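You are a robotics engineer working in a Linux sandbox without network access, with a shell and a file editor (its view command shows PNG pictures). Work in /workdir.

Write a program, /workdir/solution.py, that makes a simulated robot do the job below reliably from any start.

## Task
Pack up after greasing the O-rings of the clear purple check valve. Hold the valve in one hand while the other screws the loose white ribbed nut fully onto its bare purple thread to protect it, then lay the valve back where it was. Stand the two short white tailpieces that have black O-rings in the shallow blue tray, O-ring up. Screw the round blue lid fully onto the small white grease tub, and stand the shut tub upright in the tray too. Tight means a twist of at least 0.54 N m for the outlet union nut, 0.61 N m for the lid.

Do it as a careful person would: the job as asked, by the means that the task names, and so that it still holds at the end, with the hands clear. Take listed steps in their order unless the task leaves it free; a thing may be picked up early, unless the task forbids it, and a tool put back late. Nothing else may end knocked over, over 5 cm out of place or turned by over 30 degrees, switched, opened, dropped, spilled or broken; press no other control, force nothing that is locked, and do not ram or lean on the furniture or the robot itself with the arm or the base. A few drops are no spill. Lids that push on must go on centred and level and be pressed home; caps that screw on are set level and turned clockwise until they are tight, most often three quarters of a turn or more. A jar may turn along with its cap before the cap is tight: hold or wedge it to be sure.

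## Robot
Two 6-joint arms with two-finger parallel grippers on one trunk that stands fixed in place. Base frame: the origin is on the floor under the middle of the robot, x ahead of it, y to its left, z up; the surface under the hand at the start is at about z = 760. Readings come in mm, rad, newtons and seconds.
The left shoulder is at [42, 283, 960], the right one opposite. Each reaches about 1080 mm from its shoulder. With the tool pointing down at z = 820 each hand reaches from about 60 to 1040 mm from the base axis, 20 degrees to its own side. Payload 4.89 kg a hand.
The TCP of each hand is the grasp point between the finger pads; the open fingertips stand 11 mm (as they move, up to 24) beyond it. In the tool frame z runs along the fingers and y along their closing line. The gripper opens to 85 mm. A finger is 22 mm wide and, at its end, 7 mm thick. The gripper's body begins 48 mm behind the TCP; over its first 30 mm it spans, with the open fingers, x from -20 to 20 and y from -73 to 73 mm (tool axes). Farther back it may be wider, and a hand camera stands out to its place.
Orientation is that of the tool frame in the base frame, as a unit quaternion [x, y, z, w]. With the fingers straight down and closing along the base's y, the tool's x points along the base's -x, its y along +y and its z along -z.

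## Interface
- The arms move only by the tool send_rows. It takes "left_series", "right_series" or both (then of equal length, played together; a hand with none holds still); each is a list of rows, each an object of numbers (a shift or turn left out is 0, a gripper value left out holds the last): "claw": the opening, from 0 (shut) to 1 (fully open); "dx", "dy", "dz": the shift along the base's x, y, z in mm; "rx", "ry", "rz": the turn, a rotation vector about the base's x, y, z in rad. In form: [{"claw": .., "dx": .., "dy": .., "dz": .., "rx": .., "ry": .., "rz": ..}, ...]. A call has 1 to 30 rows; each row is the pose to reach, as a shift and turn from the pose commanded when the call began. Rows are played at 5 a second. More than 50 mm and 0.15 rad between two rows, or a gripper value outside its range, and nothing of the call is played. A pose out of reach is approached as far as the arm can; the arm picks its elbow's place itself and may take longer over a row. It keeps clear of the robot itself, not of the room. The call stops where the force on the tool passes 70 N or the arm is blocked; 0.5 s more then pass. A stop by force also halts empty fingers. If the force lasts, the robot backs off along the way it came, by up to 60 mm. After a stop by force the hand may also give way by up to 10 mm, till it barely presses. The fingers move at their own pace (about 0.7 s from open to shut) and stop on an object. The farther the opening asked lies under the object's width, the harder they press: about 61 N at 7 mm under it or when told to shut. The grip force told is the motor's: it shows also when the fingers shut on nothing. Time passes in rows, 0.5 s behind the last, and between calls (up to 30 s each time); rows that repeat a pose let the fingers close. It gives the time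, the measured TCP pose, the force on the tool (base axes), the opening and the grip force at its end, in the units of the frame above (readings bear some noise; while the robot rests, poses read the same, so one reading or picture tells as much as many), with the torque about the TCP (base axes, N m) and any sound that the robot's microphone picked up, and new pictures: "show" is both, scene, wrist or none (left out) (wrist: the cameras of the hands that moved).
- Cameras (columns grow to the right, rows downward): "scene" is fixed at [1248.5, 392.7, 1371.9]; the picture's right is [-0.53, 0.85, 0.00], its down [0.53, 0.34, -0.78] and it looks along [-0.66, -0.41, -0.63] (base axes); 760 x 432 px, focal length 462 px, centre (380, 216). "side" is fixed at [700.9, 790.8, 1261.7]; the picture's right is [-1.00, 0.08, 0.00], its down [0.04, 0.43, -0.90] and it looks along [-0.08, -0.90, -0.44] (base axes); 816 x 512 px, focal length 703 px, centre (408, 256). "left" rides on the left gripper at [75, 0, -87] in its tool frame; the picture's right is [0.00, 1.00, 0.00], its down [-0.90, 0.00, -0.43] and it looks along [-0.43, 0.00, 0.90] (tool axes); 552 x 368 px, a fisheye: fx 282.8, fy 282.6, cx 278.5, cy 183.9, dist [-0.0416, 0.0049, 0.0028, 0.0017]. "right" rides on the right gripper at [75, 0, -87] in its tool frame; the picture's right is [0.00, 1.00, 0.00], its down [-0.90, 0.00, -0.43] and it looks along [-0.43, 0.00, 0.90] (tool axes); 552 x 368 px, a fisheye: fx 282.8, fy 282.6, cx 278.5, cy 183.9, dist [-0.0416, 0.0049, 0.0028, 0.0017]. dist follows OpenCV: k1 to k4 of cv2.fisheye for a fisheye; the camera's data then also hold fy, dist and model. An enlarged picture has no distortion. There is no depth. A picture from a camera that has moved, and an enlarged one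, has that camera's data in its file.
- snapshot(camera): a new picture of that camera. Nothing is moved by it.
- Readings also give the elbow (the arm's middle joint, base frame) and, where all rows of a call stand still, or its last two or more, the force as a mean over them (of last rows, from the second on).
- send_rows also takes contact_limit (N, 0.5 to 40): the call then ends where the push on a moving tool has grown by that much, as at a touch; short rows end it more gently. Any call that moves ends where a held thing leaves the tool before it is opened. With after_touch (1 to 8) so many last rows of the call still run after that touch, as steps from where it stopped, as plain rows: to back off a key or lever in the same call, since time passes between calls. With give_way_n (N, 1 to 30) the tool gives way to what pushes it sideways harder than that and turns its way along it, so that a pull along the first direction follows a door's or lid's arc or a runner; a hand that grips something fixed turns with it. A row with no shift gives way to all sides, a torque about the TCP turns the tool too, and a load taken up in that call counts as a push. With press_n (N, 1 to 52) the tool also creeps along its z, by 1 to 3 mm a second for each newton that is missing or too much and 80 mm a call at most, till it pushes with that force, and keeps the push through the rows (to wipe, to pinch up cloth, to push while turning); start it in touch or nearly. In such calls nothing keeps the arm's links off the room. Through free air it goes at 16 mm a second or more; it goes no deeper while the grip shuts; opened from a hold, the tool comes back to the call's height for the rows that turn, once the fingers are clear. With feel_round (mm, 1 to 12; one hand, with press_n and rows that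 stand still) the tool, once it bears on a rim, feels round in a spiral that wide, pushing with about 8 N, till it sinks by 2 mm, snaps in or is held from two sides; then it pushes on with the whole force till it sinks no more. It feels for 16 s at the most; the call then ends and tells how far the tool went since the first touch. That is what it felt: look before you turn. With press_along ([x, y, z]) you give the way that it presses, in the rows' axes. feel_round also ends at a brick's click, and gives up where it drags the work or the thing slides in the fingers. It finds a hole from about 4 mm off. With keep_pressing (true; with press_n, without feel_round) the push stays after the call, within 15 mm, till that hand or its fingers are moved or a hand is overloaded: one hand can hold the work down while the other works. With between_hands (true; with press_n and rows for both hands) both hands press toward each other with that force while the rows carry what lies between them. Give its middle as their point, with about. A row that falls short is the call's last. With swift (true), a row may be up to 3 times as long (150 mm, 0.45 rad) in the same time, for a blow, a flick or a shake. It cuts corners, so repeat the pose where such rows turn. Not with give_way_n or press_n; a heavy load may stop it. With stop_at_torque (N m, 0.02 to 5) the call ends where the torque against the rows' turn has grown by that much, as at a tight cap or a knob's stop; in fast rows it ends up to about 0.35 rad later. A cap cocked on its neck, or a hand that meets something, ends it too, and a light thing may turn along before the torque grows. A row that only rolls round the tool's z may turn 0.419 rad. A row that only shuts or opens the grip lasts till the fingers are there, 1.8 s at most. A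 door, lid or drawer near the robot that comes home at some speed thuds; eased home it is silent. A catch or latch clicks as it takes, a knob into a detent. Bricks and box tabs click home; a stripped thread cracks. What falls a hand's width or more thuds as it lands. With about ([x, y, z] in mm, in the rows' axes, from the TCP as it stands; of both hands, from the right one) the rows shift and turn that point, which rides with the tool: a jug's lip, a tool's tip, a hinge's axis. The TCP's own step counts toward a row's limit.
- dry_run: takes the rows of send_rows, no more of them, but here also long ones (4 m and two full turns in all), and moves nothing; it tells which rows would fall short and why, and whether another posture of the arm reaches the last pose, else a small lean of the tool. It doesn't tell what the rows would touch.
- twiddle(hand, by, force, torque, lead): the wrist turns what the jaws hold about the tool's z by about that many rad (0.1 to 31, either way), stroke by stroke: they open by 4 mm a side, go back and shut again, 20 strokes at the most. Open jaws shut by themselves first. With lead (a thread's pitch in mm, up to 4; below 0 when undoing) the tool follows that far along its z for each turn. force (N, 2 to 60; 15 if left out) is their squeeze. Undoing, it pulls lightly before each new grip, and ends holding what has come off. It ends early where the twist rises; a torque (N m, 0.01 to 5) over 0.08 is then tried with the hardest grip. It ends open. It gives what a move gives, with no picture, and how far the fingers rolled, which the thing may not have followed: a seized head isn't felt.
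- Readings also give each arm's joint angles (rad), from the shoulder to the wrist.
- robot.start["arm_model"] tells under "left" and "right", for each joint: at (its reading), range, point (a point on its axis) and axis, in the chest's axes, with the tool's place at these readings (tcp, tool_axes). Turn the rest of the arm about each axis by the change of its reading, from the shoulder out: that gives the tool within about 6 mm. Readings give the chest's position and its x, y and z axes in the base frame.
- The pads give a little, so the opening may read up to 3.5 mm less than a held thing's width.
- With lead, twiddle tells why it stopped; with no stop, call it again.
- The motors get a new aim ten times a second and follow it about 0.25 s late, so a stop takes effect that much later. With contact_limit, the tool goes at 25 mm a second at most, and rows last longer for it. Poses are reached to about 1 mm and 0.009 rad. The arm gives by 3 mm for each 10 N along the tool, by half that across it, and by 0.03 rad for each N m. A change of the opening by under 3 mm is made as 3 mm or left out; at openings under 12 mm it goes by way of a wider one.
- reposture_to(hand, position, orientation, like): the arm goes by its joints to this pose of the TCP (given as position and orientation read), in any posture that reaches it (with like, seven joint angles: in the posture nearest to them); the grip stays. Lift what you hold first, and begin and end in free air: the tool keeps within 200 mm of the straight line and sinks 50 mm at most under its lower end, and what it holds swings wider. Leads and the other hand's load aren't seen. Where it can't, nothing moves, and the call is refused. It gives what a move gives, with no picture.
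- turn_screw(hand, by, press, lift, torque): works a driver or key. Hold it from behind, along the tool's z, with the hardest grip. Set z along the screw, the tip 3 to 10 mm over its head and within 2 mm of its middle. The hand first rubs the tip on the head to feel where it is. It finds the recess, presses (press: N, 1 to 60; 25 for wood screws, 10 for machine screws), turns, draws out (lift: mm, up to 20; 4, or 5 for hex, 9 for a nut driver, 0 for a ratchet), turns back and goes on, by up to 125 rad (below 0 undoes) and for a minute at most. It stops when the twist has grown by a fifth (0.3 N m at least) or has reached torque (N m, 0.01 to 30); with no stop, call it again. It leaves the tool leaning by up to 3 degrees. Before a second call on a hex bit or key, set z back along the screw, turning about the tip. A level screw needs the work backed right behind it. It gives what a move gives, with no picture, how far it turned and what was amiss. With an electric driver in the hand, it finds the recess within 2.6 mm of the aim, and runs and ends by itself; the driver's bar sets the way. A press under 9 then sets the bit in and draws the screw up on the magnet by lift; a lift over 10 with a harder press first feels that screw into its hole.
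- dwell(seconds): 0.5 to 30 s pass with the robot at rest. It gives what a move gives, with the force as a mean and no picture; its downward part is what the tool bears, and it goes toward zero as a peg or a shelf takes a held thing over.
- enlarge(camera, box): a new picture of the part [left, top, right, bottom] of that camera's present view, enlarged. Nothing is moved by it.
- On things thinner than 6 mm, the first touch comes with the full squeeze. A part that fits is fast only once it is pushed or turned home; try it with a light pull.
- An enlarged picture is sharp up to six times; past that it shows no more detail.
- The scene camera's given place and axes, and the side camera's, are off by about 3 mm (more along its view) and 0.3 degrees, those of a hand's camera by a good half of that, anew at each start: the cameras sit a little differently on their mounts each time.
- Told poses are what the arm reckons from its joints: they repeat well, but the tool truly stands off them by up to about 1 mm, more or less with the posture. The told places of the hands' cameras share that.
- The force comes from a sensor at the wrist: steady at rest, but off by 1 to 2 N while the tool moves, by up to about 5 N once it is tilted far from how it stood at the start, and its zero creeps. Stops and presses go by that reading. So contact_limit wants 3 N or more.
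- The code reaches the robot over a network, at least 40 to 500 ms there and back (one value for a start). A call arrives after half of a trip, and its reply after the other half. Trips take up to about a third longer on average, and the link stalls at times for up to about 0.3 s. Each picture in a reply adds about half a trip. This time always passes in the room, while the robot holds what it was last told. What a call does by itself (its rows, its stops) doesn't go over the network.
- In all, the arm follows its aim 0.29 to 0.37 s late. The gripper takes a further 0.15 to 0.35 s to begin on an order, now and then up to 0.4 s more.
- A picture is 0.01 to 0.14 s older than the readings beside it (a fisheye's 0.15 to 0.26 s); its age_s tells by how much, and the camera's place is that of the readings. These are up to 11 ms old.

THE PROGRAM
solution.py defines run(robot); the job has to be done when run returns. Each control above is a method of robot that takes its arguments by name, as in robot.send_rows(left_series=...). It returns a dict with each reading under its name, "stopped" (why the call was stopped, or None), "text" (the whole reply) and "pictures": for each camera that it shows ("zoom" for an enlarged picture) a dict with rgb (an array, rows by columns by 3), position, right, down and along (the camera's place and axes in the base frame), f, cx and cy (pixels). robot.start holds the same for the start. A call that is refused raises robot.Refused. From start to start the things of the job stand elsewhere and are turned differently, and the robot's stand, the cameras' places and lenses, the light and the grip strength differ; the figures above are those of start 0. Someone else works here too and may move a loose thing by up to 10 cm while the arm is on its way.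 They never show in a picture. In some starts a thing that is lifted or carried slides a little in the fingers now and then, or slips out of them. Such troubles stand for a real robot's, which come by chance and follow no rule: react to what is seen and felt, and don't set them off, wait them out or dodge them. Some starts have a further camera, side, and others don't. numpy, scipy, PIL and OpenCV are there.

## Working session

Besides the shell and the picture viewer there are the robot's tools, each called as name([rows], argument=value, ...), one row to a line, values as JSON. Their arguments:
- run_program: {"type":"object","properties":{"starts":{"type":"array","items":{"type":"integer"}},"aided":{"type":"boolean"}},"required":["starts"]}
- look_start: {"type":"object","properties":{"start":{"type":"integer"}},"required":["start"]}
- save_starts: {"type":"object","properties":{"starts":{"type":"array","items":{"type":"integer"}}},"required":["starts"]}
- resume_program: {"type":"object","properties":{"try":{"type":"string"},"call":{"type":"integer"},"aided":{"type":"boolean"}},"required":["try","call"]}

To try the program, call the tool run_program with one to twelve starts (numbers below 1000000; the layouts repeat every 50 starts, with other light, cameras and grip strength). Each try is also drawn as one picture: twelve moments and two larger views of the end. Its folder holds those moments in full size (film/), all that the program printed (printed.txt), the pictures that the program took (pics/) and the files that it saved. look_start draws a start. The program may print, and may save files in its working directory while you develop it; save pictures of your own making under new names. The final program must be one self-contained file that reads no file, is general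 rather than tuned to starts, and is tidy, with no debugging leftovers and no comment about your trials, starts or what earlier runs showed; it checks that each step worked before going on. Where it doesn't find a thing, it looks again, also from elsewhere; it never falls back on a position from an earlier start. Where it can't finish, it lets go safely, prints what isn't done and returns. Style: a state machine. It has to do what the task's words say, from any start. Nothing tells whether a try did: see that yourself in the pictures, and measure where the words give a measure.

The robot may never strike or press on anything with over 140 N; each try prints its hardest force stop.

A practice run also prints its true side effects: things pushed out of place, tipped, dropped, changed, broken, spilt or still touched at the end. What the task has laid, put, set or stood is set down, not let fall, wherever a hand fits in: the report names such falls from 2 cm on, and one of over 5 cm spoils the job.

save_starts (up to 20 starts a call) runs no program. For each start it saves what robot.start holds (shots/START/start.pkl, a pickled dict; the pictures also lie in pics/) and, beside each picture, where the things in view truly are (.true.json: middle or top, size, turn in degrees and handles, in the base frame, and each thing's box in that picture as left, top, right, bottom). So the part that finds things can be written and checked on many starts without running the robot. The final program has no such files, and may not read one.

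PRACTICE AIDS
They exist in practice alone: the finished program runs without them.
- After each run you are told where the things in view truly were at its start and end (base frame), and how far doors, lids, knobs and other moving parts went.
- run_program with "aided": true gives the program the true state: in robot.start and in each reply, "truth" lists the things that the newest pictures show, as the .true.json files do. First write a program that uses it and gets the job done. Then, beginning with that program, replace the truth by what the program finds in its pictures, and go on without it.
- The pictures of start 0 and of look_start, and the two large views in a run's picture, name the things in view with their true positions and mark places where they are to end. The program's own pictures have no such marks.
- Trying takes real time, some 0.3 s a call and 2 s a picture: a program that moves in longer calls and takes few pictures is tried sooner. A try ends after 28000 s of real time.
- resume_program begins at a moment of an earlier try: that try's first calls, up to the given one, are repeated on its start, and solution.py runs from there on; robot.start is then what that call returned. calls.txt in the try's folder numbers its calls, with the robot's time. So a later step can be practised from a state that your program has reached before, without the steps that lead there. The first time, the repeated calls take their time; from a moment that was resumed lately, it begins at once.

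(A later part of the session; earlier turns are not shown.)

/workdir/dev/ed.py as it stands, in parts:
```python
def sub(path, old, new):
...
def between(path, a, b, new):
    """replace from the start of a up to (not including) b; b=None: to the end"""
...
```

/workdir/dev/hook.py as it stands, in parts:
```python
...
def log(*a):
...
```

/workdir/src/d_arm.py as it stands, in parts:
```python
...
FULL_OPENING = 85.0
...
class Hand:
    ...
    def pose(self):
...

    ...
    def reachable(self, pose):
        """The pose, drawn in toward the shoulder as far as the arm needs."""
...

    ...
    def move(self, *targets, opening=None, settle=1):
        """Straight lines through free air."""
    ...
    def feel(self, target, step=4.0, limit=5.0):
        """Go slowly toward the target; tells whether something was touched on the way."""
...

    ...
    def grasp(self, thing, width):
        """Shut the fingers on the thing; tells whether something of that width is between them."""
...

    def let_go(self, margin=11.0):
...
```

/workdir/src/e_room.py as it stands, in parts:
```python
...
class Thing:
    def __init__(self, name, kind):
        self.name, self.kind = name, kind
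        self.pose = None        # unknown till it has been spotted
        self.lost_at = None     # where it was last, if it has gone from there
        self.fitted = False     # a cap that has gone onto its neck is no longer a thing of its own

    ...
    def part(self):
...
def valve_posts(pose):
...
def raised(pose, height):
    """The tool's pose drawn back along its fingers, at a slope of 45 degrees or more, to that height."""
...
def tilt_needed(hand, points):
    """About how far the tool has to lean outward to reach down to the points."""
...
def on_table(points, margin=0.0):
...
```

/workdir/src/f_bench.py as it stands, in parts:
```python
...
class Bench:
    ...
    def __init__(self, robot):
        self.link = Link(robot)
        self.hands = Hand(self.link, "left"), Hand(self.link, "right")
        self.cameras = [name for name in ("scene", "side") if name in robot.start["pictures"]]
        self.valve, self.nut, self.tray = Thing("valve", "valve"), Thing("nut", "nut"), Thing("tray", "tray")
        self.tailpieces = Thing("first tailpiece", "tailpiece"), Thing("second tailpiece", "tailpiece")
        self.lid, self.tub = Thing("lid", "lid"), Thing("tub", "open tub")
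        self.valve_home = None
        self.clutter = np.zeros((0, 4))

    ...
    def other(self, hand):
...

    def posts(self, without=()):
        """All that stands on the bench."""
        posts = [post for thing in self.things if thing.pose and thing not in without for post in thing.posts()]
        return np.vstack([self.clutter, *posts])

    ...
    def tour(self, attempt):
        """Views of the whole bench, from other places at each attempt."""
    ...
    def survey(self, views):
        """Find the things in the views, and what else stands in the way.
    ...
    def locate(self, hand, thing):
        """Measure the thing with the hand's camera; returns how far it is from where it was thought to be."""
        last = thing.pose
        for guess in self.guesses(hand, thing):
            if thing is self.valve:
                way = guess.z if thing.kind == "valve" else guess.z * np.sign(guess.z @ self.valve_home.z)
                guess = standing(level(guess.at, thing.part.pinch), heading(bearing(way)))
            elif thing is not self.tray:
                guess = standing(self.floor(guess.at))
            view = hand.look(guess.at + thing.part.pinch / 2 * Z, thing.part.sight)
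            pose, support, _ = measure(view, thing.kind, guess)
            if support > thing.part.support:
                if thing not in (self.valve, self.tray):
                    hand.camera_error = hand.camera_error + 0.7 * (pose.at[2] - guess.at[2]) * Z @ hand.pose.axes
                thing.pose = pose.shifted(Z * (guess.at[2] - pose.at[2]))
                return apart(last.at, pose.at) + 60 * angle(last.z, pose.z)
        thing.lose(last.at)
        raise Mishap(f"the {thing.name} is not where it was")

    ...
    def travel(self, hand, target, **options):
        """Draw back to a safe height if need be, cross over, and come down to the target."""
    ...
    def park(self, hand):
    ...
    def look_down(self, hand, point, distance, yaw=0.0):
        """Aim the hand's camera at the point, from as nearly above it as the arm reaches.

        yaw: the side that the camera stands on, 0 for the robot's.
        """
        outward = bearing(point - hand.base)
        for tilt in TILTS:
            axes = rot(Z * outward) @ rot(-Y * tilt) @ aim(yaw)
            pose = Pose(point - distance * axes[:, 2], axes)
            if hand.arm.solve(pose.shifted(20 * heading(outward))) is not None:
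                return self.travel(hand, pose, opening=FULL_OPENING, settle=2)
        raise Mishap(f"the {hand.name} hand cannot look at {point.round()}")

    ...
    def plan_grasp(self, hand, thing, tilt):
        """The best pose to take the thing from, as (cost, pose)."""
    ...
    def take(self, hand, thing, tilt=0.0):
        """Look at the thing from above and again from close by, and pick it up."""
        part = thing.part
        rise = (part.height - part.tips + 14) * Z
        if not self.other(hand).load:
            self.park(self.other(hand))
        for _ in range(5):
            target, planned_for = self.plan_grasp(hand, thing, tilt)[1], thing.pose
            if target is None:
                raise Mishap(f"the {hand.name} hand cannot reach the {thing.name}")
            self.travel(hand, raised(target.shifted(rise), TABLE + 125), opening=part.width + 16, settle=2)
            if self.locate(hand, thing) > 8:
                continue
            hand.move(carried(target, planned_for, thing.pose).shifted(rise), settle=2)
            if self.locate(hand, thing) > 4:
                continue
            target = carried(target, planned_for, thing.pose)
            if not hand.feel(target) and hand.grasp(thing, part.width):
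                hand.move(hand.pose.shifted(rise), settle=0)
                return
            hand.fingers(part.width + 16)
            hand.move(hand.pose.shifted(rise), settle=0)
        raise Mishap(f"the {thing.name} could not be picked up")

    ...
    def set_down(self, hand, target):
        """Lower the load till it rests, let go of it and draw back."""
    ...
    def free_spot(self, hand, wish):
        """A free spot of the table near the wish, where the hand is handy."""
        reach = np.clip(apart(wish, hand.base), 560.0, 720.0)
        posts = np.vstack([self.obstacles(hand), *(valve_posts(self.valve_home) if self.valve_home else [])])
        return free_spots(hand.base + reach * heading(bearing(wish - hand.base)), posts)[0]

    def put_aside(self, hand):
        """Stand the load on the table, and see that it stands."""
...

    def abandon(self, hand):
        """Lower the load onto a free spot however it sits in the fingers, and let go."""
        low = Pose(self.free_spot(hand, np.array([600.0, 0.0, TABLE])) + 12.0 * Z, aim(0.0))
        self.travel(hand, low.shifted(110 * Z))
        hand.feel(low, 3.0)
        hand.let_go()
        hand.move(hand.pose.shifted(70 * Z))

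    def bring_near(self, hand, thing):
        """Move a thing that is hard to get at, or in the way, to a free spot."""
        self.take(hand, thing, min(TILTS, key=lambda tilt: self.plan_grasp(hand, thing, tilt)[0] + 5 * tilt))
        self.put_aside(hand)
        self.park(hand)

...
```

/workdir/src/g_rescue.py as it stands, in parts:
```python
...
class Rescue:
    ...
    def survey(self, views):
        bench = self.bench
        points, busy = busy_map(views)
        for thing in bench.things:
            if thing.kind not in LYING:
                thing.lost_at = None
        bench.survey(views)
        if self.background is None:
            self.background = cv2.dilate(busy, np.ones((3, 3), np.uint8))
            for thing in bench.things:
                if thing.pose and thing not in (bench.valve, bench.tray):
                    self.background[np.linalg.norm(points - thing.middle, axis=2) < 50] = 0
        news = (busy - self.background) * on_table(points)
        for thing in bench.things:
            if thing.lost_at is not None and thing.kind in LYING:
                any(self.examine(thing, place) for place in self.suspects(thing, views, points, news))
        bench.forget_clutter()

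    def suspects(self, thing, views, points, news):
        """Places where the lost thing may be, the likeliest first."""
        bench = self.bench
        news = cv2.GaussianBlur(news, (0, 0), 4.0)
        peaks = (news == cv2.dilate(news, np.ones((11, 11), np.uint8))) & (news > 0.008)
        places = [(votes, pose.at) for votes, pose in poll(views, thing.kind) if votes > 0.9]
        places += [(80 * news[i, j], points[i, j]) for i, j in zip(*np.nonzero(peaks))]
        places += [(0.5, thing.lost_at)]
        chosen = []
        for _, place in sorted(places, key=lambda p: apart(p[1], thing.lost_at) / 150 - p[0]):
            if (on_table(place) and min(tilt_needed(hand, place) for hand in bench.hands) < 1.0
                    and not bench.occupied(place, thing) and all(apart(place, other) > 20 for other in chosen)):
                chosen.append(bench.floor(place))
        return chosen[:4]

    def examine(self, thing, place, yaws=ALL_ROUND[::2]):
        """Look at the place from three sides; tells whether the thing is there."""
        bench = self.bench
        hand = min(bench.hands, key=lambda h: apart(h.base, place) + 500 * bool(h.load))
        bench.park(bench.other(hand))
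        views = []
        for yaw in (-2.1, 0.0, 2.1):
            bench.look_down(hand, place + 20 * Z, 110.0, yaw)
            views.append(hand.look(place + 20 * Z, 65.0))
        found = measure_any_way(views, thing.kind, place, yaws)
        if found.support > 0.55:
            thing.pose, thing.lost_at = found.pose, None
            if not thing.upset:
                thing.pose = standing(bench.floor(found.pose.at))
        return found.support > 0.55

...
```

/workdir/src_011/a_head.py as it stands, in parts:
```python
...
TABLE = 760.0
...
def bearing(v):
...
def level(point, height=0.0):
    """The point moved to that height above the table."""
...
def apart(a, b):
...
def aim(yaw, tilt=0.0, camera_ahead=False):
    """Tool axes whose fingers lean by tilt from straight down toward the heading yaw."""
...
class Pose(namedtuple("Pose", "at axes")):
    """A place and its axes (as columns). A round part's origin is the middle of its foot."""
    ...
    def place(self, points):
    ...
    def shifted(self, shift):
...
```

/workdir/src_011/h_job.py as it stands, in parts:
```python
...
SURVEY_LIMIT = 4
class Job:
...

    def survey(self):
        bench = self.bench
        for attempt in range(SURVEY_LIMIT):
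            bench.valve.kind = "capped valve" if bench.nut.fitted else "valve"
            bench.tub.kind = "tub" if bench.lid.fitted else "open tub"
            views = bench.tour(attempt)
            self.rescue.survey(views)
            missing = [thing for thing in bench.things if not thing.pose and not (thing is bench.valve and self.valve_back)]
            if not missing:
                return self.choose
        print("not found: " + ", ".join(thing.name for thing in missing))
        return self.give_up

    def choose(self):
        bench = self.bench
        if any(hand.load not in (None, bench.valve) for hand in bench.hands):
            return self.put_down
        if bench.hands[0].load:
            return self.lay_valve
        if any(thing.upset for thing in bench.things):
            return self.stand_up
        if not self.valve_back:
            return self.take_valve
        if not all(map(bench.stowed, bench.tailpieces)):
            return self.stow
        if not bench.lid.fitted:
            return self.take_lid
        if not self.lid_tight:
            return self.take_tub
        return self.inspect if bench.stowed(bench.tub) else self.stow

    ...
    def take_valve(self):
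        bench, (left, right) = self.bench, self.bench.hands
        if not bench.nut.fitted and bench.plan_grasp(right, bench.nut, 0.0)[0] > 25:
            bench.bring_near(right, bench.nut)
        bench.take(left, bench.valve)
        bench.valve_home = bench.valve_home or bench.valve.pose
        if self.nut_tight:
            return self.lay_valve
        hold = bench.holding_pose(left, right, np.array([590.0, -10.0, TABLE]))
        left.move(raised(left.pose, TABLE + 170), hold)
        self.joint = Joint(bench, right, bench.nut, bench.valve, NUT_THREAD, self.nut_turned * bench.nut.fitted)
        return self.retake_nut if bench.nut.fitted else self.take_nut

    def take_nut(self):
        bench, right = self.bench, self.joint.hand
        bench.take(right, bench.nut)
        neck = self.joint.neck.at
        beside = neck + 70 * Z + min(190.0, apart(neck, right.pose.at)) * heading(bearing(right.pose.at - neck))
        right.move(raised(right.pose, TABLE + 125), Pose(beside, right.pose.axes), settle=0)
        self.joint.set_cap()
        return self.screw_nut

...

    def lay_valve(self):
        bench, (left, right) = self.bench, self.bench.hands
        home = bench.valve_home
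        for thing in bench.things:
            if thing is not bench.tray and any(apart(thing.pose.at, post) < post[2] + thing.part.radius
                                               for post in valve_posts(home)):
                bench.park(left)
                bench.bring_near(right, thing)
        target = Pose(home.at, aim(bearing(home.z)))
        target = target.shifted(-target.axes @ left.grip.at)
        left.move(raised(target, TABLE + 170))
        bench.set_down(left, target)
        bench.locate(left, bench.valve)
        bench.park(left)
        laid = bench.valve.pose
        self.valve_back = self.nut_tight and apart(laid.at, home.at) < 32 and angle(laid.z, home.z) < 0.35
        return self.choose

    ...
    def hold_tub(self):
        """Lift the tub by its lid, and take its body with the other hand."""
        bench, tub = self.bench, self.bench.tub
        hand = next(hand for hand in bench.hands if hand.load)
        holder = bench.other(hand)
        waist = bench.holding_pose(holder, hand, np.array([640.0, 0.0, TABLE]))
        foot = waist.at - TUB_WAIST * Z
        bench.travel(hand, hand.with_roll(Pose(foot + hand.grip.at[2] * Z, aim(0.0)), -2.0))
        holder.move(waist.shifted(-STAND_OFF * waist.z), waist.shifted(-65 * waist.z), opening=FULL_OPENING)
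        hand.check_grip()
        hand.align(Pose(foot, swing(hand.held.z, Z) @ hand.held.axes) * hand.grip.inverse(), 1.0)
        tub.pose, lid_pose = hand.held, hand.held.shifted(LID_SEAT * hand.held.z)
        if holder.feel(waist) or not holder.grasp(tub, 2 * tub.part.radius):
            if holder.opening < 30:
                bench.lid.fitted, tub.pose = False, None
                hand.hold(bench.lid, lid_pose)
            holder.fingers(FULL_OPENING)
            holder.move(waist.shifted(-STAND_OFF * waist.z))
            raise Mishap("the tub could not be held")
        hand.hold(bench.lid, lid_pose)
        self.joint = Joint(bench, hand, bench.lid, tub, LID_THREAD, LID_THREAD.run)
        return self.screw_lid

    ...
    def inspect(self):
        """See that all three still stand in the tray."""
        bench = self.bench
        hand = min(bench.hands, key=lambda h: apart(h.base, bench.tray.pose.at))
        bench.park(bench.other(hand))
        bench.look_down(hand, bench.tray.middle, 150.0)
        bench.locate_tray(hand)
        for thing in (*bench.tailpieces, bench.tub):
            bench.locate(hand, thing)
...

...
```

```bash
cd /workdir/dev; head -c 600 ../runs/014_start836/calls.txt; python - <<'E'
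from ed import *
sub('src/e_room.py','''        self.lost_at = None ''','''        self.home = None        # where it was first picked up
        self.lost_at = None ''')
sub('src/f_bench.py','''        self.valve_home = None
''','')
sub('src/f_bench.py','guess.z @ self.valve_home.z','guess.z @ thing.home.z')
sub('src/f_bench.py','''hand.grasp(thing, part.width):
                hand.move(''','''hand.grasp(thing, part.width):
                thing.home = thing.home or thing.pose
                hand.move(''')
sub('src/f_bench.py','*(valve_posts(self.valve_home) if self.valve_home else [])','*(valve_posts(self.valve.home) if self.valve.home else [])')
between('src/f_bench.py','    def abandon','    def bring_near','''    def abandon(self, hand):
        """Lower the load however it sits in the fingers, and let go. The valve goes to its old place."""
        if hand.load is self.valve:
            low = Pose(level(self.valve.home.at, 12.0), aim(bearing(self.valve.home.z)))
        else:
            low = Pose(self.free_spot(hand, np.array([600.0, 0.0, TABLE])) + 12.0 * Z, aim(0.0))
        self.travel(hand, low.shifted(130 * Z))
        hand.feel(low, 3.0)
        hand.let_go()
        hand.move(hand.pose.shifted(70 * Z))

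''')
sub('src/f_bench.py','''    def posts(self, without=()):
        """All''','''    def carrying(self):
        """A hand that has a load, if any; that with the valve comes last."""
        loaded = [hand for hand in self.hands if hand.load]
        return min(loaded, key=lambda hand: hand.load is self.valve, default=None)

    def nearest_hand(self, point):
        """Of the empty hands, the one whose shoulder is nearest."""
        return min(self.hands, key=lambda hand: (bool(hand.load), apart(hand.base, point)))

    def posts(self, without=()):
        """All''')
sub('src/f_bench.py','''return self.travel(hand, pose, opening=FULL_OPENING, settle=2)''','''return self.travel(hand, pose, opening=None if hand.load else FULL_OPENING, settle=2)''')
sub('src/g_rescue.py','''            if (on_table(place) and min(tilt_needed(hand, place) for hand in bench.hands) < 1.0
''','''            if (on_table(place) and tilt_needed(bench.nearest_hand(place), place) < 1.0
''')
sub('src/g_rescue.py','hand = min(bench.hands, key=lambda h: apart(h.base, place) + 500 * bool(h.load))','hand = bench.nearest_hand(place)')
sub('src/h_job.py','''        if any(hand.load not in (None, bench.valve) for hand in bench.hands):
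            return self.put_down
        if bench.hands[0].load:
            return self.lay_valve
''','''        if bench.carrying():
            return self.lay_valve if bench.carrying().load is bench.valve else self.put_down
''')
between('src/h_job.py','    def survey(self):','    def choose','''    def survey(self):
        bench, valve = self.bench, self.bench.valve
        valve.kind = "capped valve" if bench.nut.fitted else "valve"
        bench.tub.kind = "tub" if bench.lid.fitted else "open tub"
        for attempt in range(SURVEY_LIMIT):
            self.rescue.survey(bench.tour(attempt))
            if self.valve_back and valve.pose:
                self.valve_back = apart(valve.pose.at, valve.home.at) < 40
            missing = [thing for thing in bench.things if not thing.pose and not (thing is valve and self.valve_back)]
            if not missing:
                return self.choose
        print("not found: " + ", ".join(thing.name for thing in missing))
        return self.give_up

''')
between('src/h_job.py','        bench.take(left, bench.valve)','        hold = bench','''        hand = left if bench.plan_grasp(left, bench.valve, 0.0)[1] else right
        bench.take(hand, bench.valve)
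        if self.nut_tight or hand is right:
            return self.lay_valve
''')
sub('src/h_job.py','right.move(raised(right.pose, TABLE + 125), Pose(beside, right.pose.axes), settle=0)','right.move(raised(right.pose, TABLE + 125), right.reachable(Pose(beside, right.pose.axes)), settle=0)')
between('src/h_job.py','    def lay_valve','        laid = ','''    def lay_valve(self):
        bench, hand, home = self.bench, self.bench.carrying(), self.bench.valve.home
        for thing in bench.things:
            if thing is not bench.tray and any(apart(thing.pose.at, post) < post[2] + thing.part.radius
                                               for post in valve_posts(home)):
                bench.park(hand)
                bench.bring_near(bench.other(hand), thing)
        target = Pose(home.at, aim(bearing(home.z)))
        target = target.shifted(-target.axes @ hand.grip.at)
        hand.move(hand.reachable(raised(hand.pose, TABLE + 170)), raised(target, TABLE + 170))
        bench.set_down(hand, target)
        bench.locate(hand, bench.valve)
        bench.park(hand)
''')
sub('src/h_job.py','''        bench = self.bench
        hand = min(bench.hands, key=lambda h: apart(h.base, bench.tub.pose.at))
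        bench.take(hand, bench.tub)
''','''        bench = self.bench
        bench.take(bench.nearest_hand(bench.tub.pose.at), bench.tub)
''')
sub('src/h_job.py','''        hand = next(hand for hand in bench.hands if hand.load)
''','''        hand = bench.carrying()
''')
sub('src/h_job.py','''        bench = self.bench
        hand = next(hand for hand in bench.hands if hand.load not in (None, bench.valve))
        bench.put_aside(hand)
''','''        self.bench.put_aside(self.bench.carrying())
''')
sub('src/h_job.py','hand = min(bench.hands, key=lambda h: apart(h.base, bench.tray.pose.at))','hand = bench.nearest_hand(bench.tray.pose.at)')
E
grep -n valve_home ../src/*.py; cd ..; python dev/build.py; python dev/names.py; for s in 012_start21 012_start23 014_start785; do grep -E "^ - (tighten)|dw|'seconds'" runs/$s/log.txt | grep -E "tighten| R n=0| L n=0" | tail -30 | cut -c1-10 >/dev/null; done; python dev/lg.py 012_start21 80 103 '' 150 | tail -42
```

```text
1 1.9 s send_rows
2 3.5 s send_rows
3 3.5 s snapshot
4 3.7 s snapshot
5 5.9 s send_rows
6 6.0 s snapshot
7 8.6 s send_rows
8 8.7 s snapshot
9 11.2 s send_rows
10 13.4 s send_rows
11 13.4 s snapshot
12 16.1 s send_rows
13 16.1 s snapshot
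14 18.7 s send_rows
15 32.4 s send_rows
16 32.5 s enlarge
17 40.0 s send_rows
18 40.1 s enlarge
19 42.8 s send_rows
20 42.8 s enlarge
21 48.4 s send_rows
22 50.8 s send_rows
23 52.1 s send_rows
24 56.7 s send_rows
25 60.3 s send_rows
26 60.4 s enlarge
27 62.0 s send_rows
28 62.1 s enlarge
29 65.3 s send_rows
30 67.9 s send_rows
31 69.0 s send_rows
32 72.0 s sen1811 lines
undefined []
unused []
self attrs unknown {'at'}
long lines [822, 1178, 1308, 1567, 1684]
#84 t=188.3 L n=0 dw p=[619.7,-70.2,984.7] F=[1.4,-1.1,0.3] T=[0.3,0.52,-0.47] o=60.4 g=53.3 j6=0.016
#84 t=188.3 R n=0 dw p=[621.2,-69.8,1045.3] F=[-0.1,0.1,0.1] T=[-0.23,-0.3,0.51] o=62.7 g=53.8 j6=1.81
#85 t=189.2 R n=1 {} p=[621,-70.1,1045.5] F=[0,-0.8,0.8] T=[-0.14,-0.08,0.62] o=62.7 g=53.1 j6=1.831
depth 15.49 roll 1.83 turned 21.76 -> False
#86 t=190.3 L n=0 dw p=[619.8,-70.2,984.6] F=[0.7,-1.2,0.5] T=[0.22,0.41,-0.65] o=60.4 g=53.9 j6=0.016
#86 t=190.3 R n=0 dw p=[621.2,-69.8,1045.2] F=[0.6,0.5,0] T=[-0.08,-0.17,0.64] o=62.7 g=54 j6=1.834
#87 t=191.2 R n=1 {} p=[621.3,-69.7,1045.1] F=[0.9,0.2,0.3] T=[0.07,0.24,0.66] o=62.7 g=53.5 j6=1.857
depth 15.59 roll 1.86 turned 21.78 -> False
#88 t=192.2 L n=0 dw p=[619.9,-70.1,984.6] F=[0.8,-1,0.1] T=[0.16,0.29,-0.68] o=60.4 g=53.1 j6=0.016
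#88 t=192.2 R n=0 dw p=[621.3,-69.7,1045.2] F=[0.2,-0.2,-0.1] T=[0,-0.09,0.68] o=62.7 g=53.7 j6=1.859
#89 t=193.1 R n=1 {} p=[621.4,-69.7,1045.1] F=[0.2,-0.4,0.7] T=[0.13,0.15,0.71] o=62.7 g=54 j6=1.88
depth 15.69 roll 1.88 turned 21.80 -> False
#90 t=194.2 L n=0 dw p=[619.8,-70,984.8] F=[1.4,-1.3,-0.3] T=[0.08,0.16,-0.66] o=60.4 g=53.3 j6=0.016
#90 t=194.2 R n=0 dw p=[621.3,-69.7,1045.1] F=[-0.2,0,0.4] T=[0.01,0.03,0.7] o=62.7 g=53.9 j6=1.881
#91 t=195 R n=1 {} p=[621.4,-69.7,1045.1] F=[0.4,-0.8,0.5] T=[0.14,0.05,0.73] o=62.7 g=53.8 j6=1.902
depth 15.69 roll 1.90 turned 21.82 -> False
#92 t=196.1 L n=0 dw p=[619.8,-70,984.8] F=[2,-0.5,-0.5] T=[0.1,0.18,-0.84] o=60.4 g=53.5 j6=0.016
#92 t=196.1 R n=0 dw p=[621.3,-69.7,1045.1] F=[-0.6,-0.3,0.3] T=[0,-0.02,0.76] o=62.7 g=53.5 j6=1.906
#93 t=197 R n=1 {} p=[621.4,-69.7,1045.1] F=[-0.1,-0.6,0.3] T=[-0.01,-0.18,0.76] o=62.7 g=53.7 j6=1.927
depth 15.79 roll 1.93 turned 21.84 -> False
#94 t=198 L n=0 dw p=[619.8,-70,984.8] F=[1.7,-0.8,-1.3] T=[0.05,0.11,-0.63] o=60.4 g=53.1 j6=0.016
#94 t=198 R n=0 dw p=[621.4,-69.7,1045.1] F=[0.1,-0.8,0.7] T=[0.09,0.13,0.62] o=62.7 g=53.4 j6=1.929
#95 t=198.9 R n=1 {} p=[621.4,-69.7,1045.1] F=[-0.1,-1,-0.4] T=[-0.01,-0.11,0.84] o=62.7 g=53.8 j6=1.946
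depth 15.79 roll 1.95 turned 21.86 -> False
#96 t=200 L n=0 dw p=[619.8,-70,984.8] F=[1.3,-1,-0.2] T=[0.24,0.47,-0.76] o=60.4 g=53.4 j6=0.016
#96 t=200 R n=0 dw p=[621.3,-69.7,1045.1] F=[-0.2,-1,-0.5] T=[-0.02,-0.22,0.82] o=62.7 g=53.3 j6=1.95
depth 15.79 roll 1.95 turned 21.86 -> True
HELD held nut guess [621.2,-69.3,1022.8] -> [621.01,-70.18,1022.13] z [0.011,0.004,1] support 0.76 TRUE [622,-70,1036] yaw 35 tilt 1
#98 t=202.3 R n=2  p=[621.3,-69.9,1045.5] F=[-0.3,0,-0.1] T=[-0.02,-0.02,-0.02] o=79.2 g=0.1 j6=1.977
#99 t=203.5 R n=2  p=[621.3,-69.5,1105.7] F=[0.2,-0.1,-0.5] T=[-0.01,0.05,-0.03] o=79.2 g=0.1 j6=1.977
#100 t=206.8 R n=13  p=[470.2,-329.9,1039.7] F=[0.5,0,0.3] T=[-0.02,0.1,-0.01] o=85.2 g=0.1 j6=-0.108
== lay_valve  #100
#101 t=210.6 L n=16  p=[698.4,-119.8,929.4] F=[0.4,-0.3,-2.3] T=[0.04,0.02,0] o=60.4 g=53.2 j6=0.908
~ clear check valve [689,-124,929] yaw 111 tilt 89 in left [10.3,-0.6,0.4]
~ outlet union nut [746,-102,929] yaw 111 tilt 89 in left [-50.8,-0.3,0.6]
- set_down ['left',''] #101
#102 t=211.9 L n=3  p=[698.7,-119.9,847.6] F=[0.3,-0.3,-2.1] T=[0.06,0.02,0] o=60.4 g=52.9 j6=0.904
~ clear check valve [689,-124,847] yaw 111 tilt 90 in left [10.5,-0.4,0.6]
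~ outlet union nut [746,-102,847] yaw 111 tilt 90 in left [-50.6,-0.1,0.6]
#103 t=215.4 L n=14 {cl: 4} p=[698.1,-119.3,796.8] F=[0.5,0,-1.8] T=[0.01,0.04,-0.01] o=60.4 g=53.2 j6=0.904
~ clear check valve [688,-123,796] yaw 111 tilt 90 in left [10.8,0.1,0.8]
~ outlet union nut [746,-101,796] yaw 111 tilt 90 in left [-51.3,0,0.7]
```

```bash
cd /workdir; cat > dev/torq.py <<'E'
import re,glob,sys,ast
for run in sorted(sum((glob.glob(f'/workdir/runs/{p}') for p in sys.argv[1:]),[])):
    out=[];cur=None;h=None;state=None
    for l in open(run+'/log.txt'):
        if l.startswith('=='): state=l.split()[1]; cur=None
        if l.startswith(' - tighten'): cur=[]; out.append((state[6:],cur))
        m=re.match(r"\s+#\d+ t=\S+ ([LR]) n=(\d+) (.*?)p=.*T=(\[.*?\]) o=(\S+) g=(\S+)",l)
        if m and cur is not None:
            if int(m[2])>0: h=m[1]
            elif m[1]==h: cur.append((ast.literal_eval(m[4])[2],float(m[6])))
    print(run.split('/')[-1],*[f"| {s} n={len(c)} g={c[-1][1]:.0f} {[t for t,_ in c[-4:]]}" for s,c in out if c])
E
python dev/torq.py '010*' '012*' 014_start581 014_start632 014_start683 014_start785
```

```text
010_start10 | nut n=10 g=46 [0.48, 0.52, 0.74, 0.85] | lid n=9 g=46 [0.76, 0.81, 0.87, 0.93]
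010_start11 | nut n=12 g=50 [0.7, 0.79, 0.81, 0.91] | lid n=9 g=53 [0.75, 0.81, 0.88, 0.94]
010_start12 | nut n=11 g=39 [0.7, 0.72, 0.81, 0.87] | lid n=9 g=39 [0.71, 0.76, 0.83, 0.9]
010_start13 | nut n=13 g=33 [0.62, 0.59, 0.64, 0.86] | lid n=9 g=32 [0.76, 0.78, 0.85, 0.91]
010_start14 | nut n=11 g=34 [0.75, 0.8, 0.82, 0.83] | lid n=9 g=34 [0.76, 0.83, 0.89, 0.95]
010_start15 | nut n=14 g=33 [0.65, 0.68, 0.71, 0.83] | lid n=10 g=32 [0.82, 0.88, 0.94, 1.0]
010_start16 | nut n=12 g=52 [0.8, 0.73, 0.8, 0.82] | lid n=9 g=53 [0.72, 0.8, 0.87, 0.93]
010_start17 | nut n=10 g=53 [0.67, 0.72, 0.64, 0.82] | lid n=9 g=54 [0.74, 0.83, 0.87, 0.94]
010_start18 | nut n=15 g=50 [0.57, 0.63, 0.62, 0.85] | lid n=8 g=51 [0.68, 0.74, 0.8, 0.86]
010_start19 | nut n=12 g=61 [0.44, 0.6, 0.51, 0.88] | lid n=9 g=60 [0.75, 0.82, 0.89, 0.95]
010_start20 | nut n=13 g=44 [0.65, 0.63, 0.77, 0.86] | lid n=8 g=40 [0.71, 0.74, 0.81, 0.87]
010_start9 | nut n=11 g=50 [0.72, 0.69, 0.8, 0.89] | lid n=9 g=50 [0.72, 0.81, 0.84, 0.9]
012_start21 | nut n=11 g=53 [0.7, 0.76, 0.62, 0.82] | lid n=9 g=54 [0.71, 0.77, 0.83, 0.89]
012_start22 | nut n=12 g=53 [0.78, 0.73, 0.79, 0.87] | lid n=9 g=53 [0.74, 0.77, 0.86, 0.92]
012_start23 | nut n=11 g=39 [0.71, 0.8, 0.7, 0.84] | lid n=9 g=38 [0.75, 0.8, 0.88, 0.93]
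012_start24 | nut n=11 g=36 [0.78, 0.71, 0.64, 0.88] | lid n=9 g=38 [0.76, 0.82, 0.89, 0.95]
014_start581 | nut n=13 g=46 [0.66, 0.74, 0.63, 0.77] | lid n=9 g=47 [0.74, 0.82, 0.88, 0.95]
014_start632 | nut n=12 g=49 [0.79, 0.58, 0.8, 0.9] | lid n=8 g=49 [0.7, 0.77, 0.83, 0.89]
014_start683 | nut n=16 g=41 [0.74, 0.79, 0.68, 0.8] | lid n=9 g=46 [0.75, 0.87, 0.93, 0.95]
014_start785 | nut n=11 g=43 [0.57, 0.72, 0.69, 0.86] | lid n=8 g=43 [0.73, 0.8, 0.86, 0.92]
```

```bash
cd /workdir && ls && wc -l src/*.py solution.py
```

```text
dev
pics
runs
shots
solution.py
src
src_009
src_011
start0
view
    97 src/a_head.py
   154 src/b_vision.py
   177 src/c_fit.py
   260 src/d_arm.py
   201 src/e_room.py
   292 src/f_bench.py
   153 src/g_rescue.py
   476 src/h_job.py
  1810 solution.py
  3620 total
```

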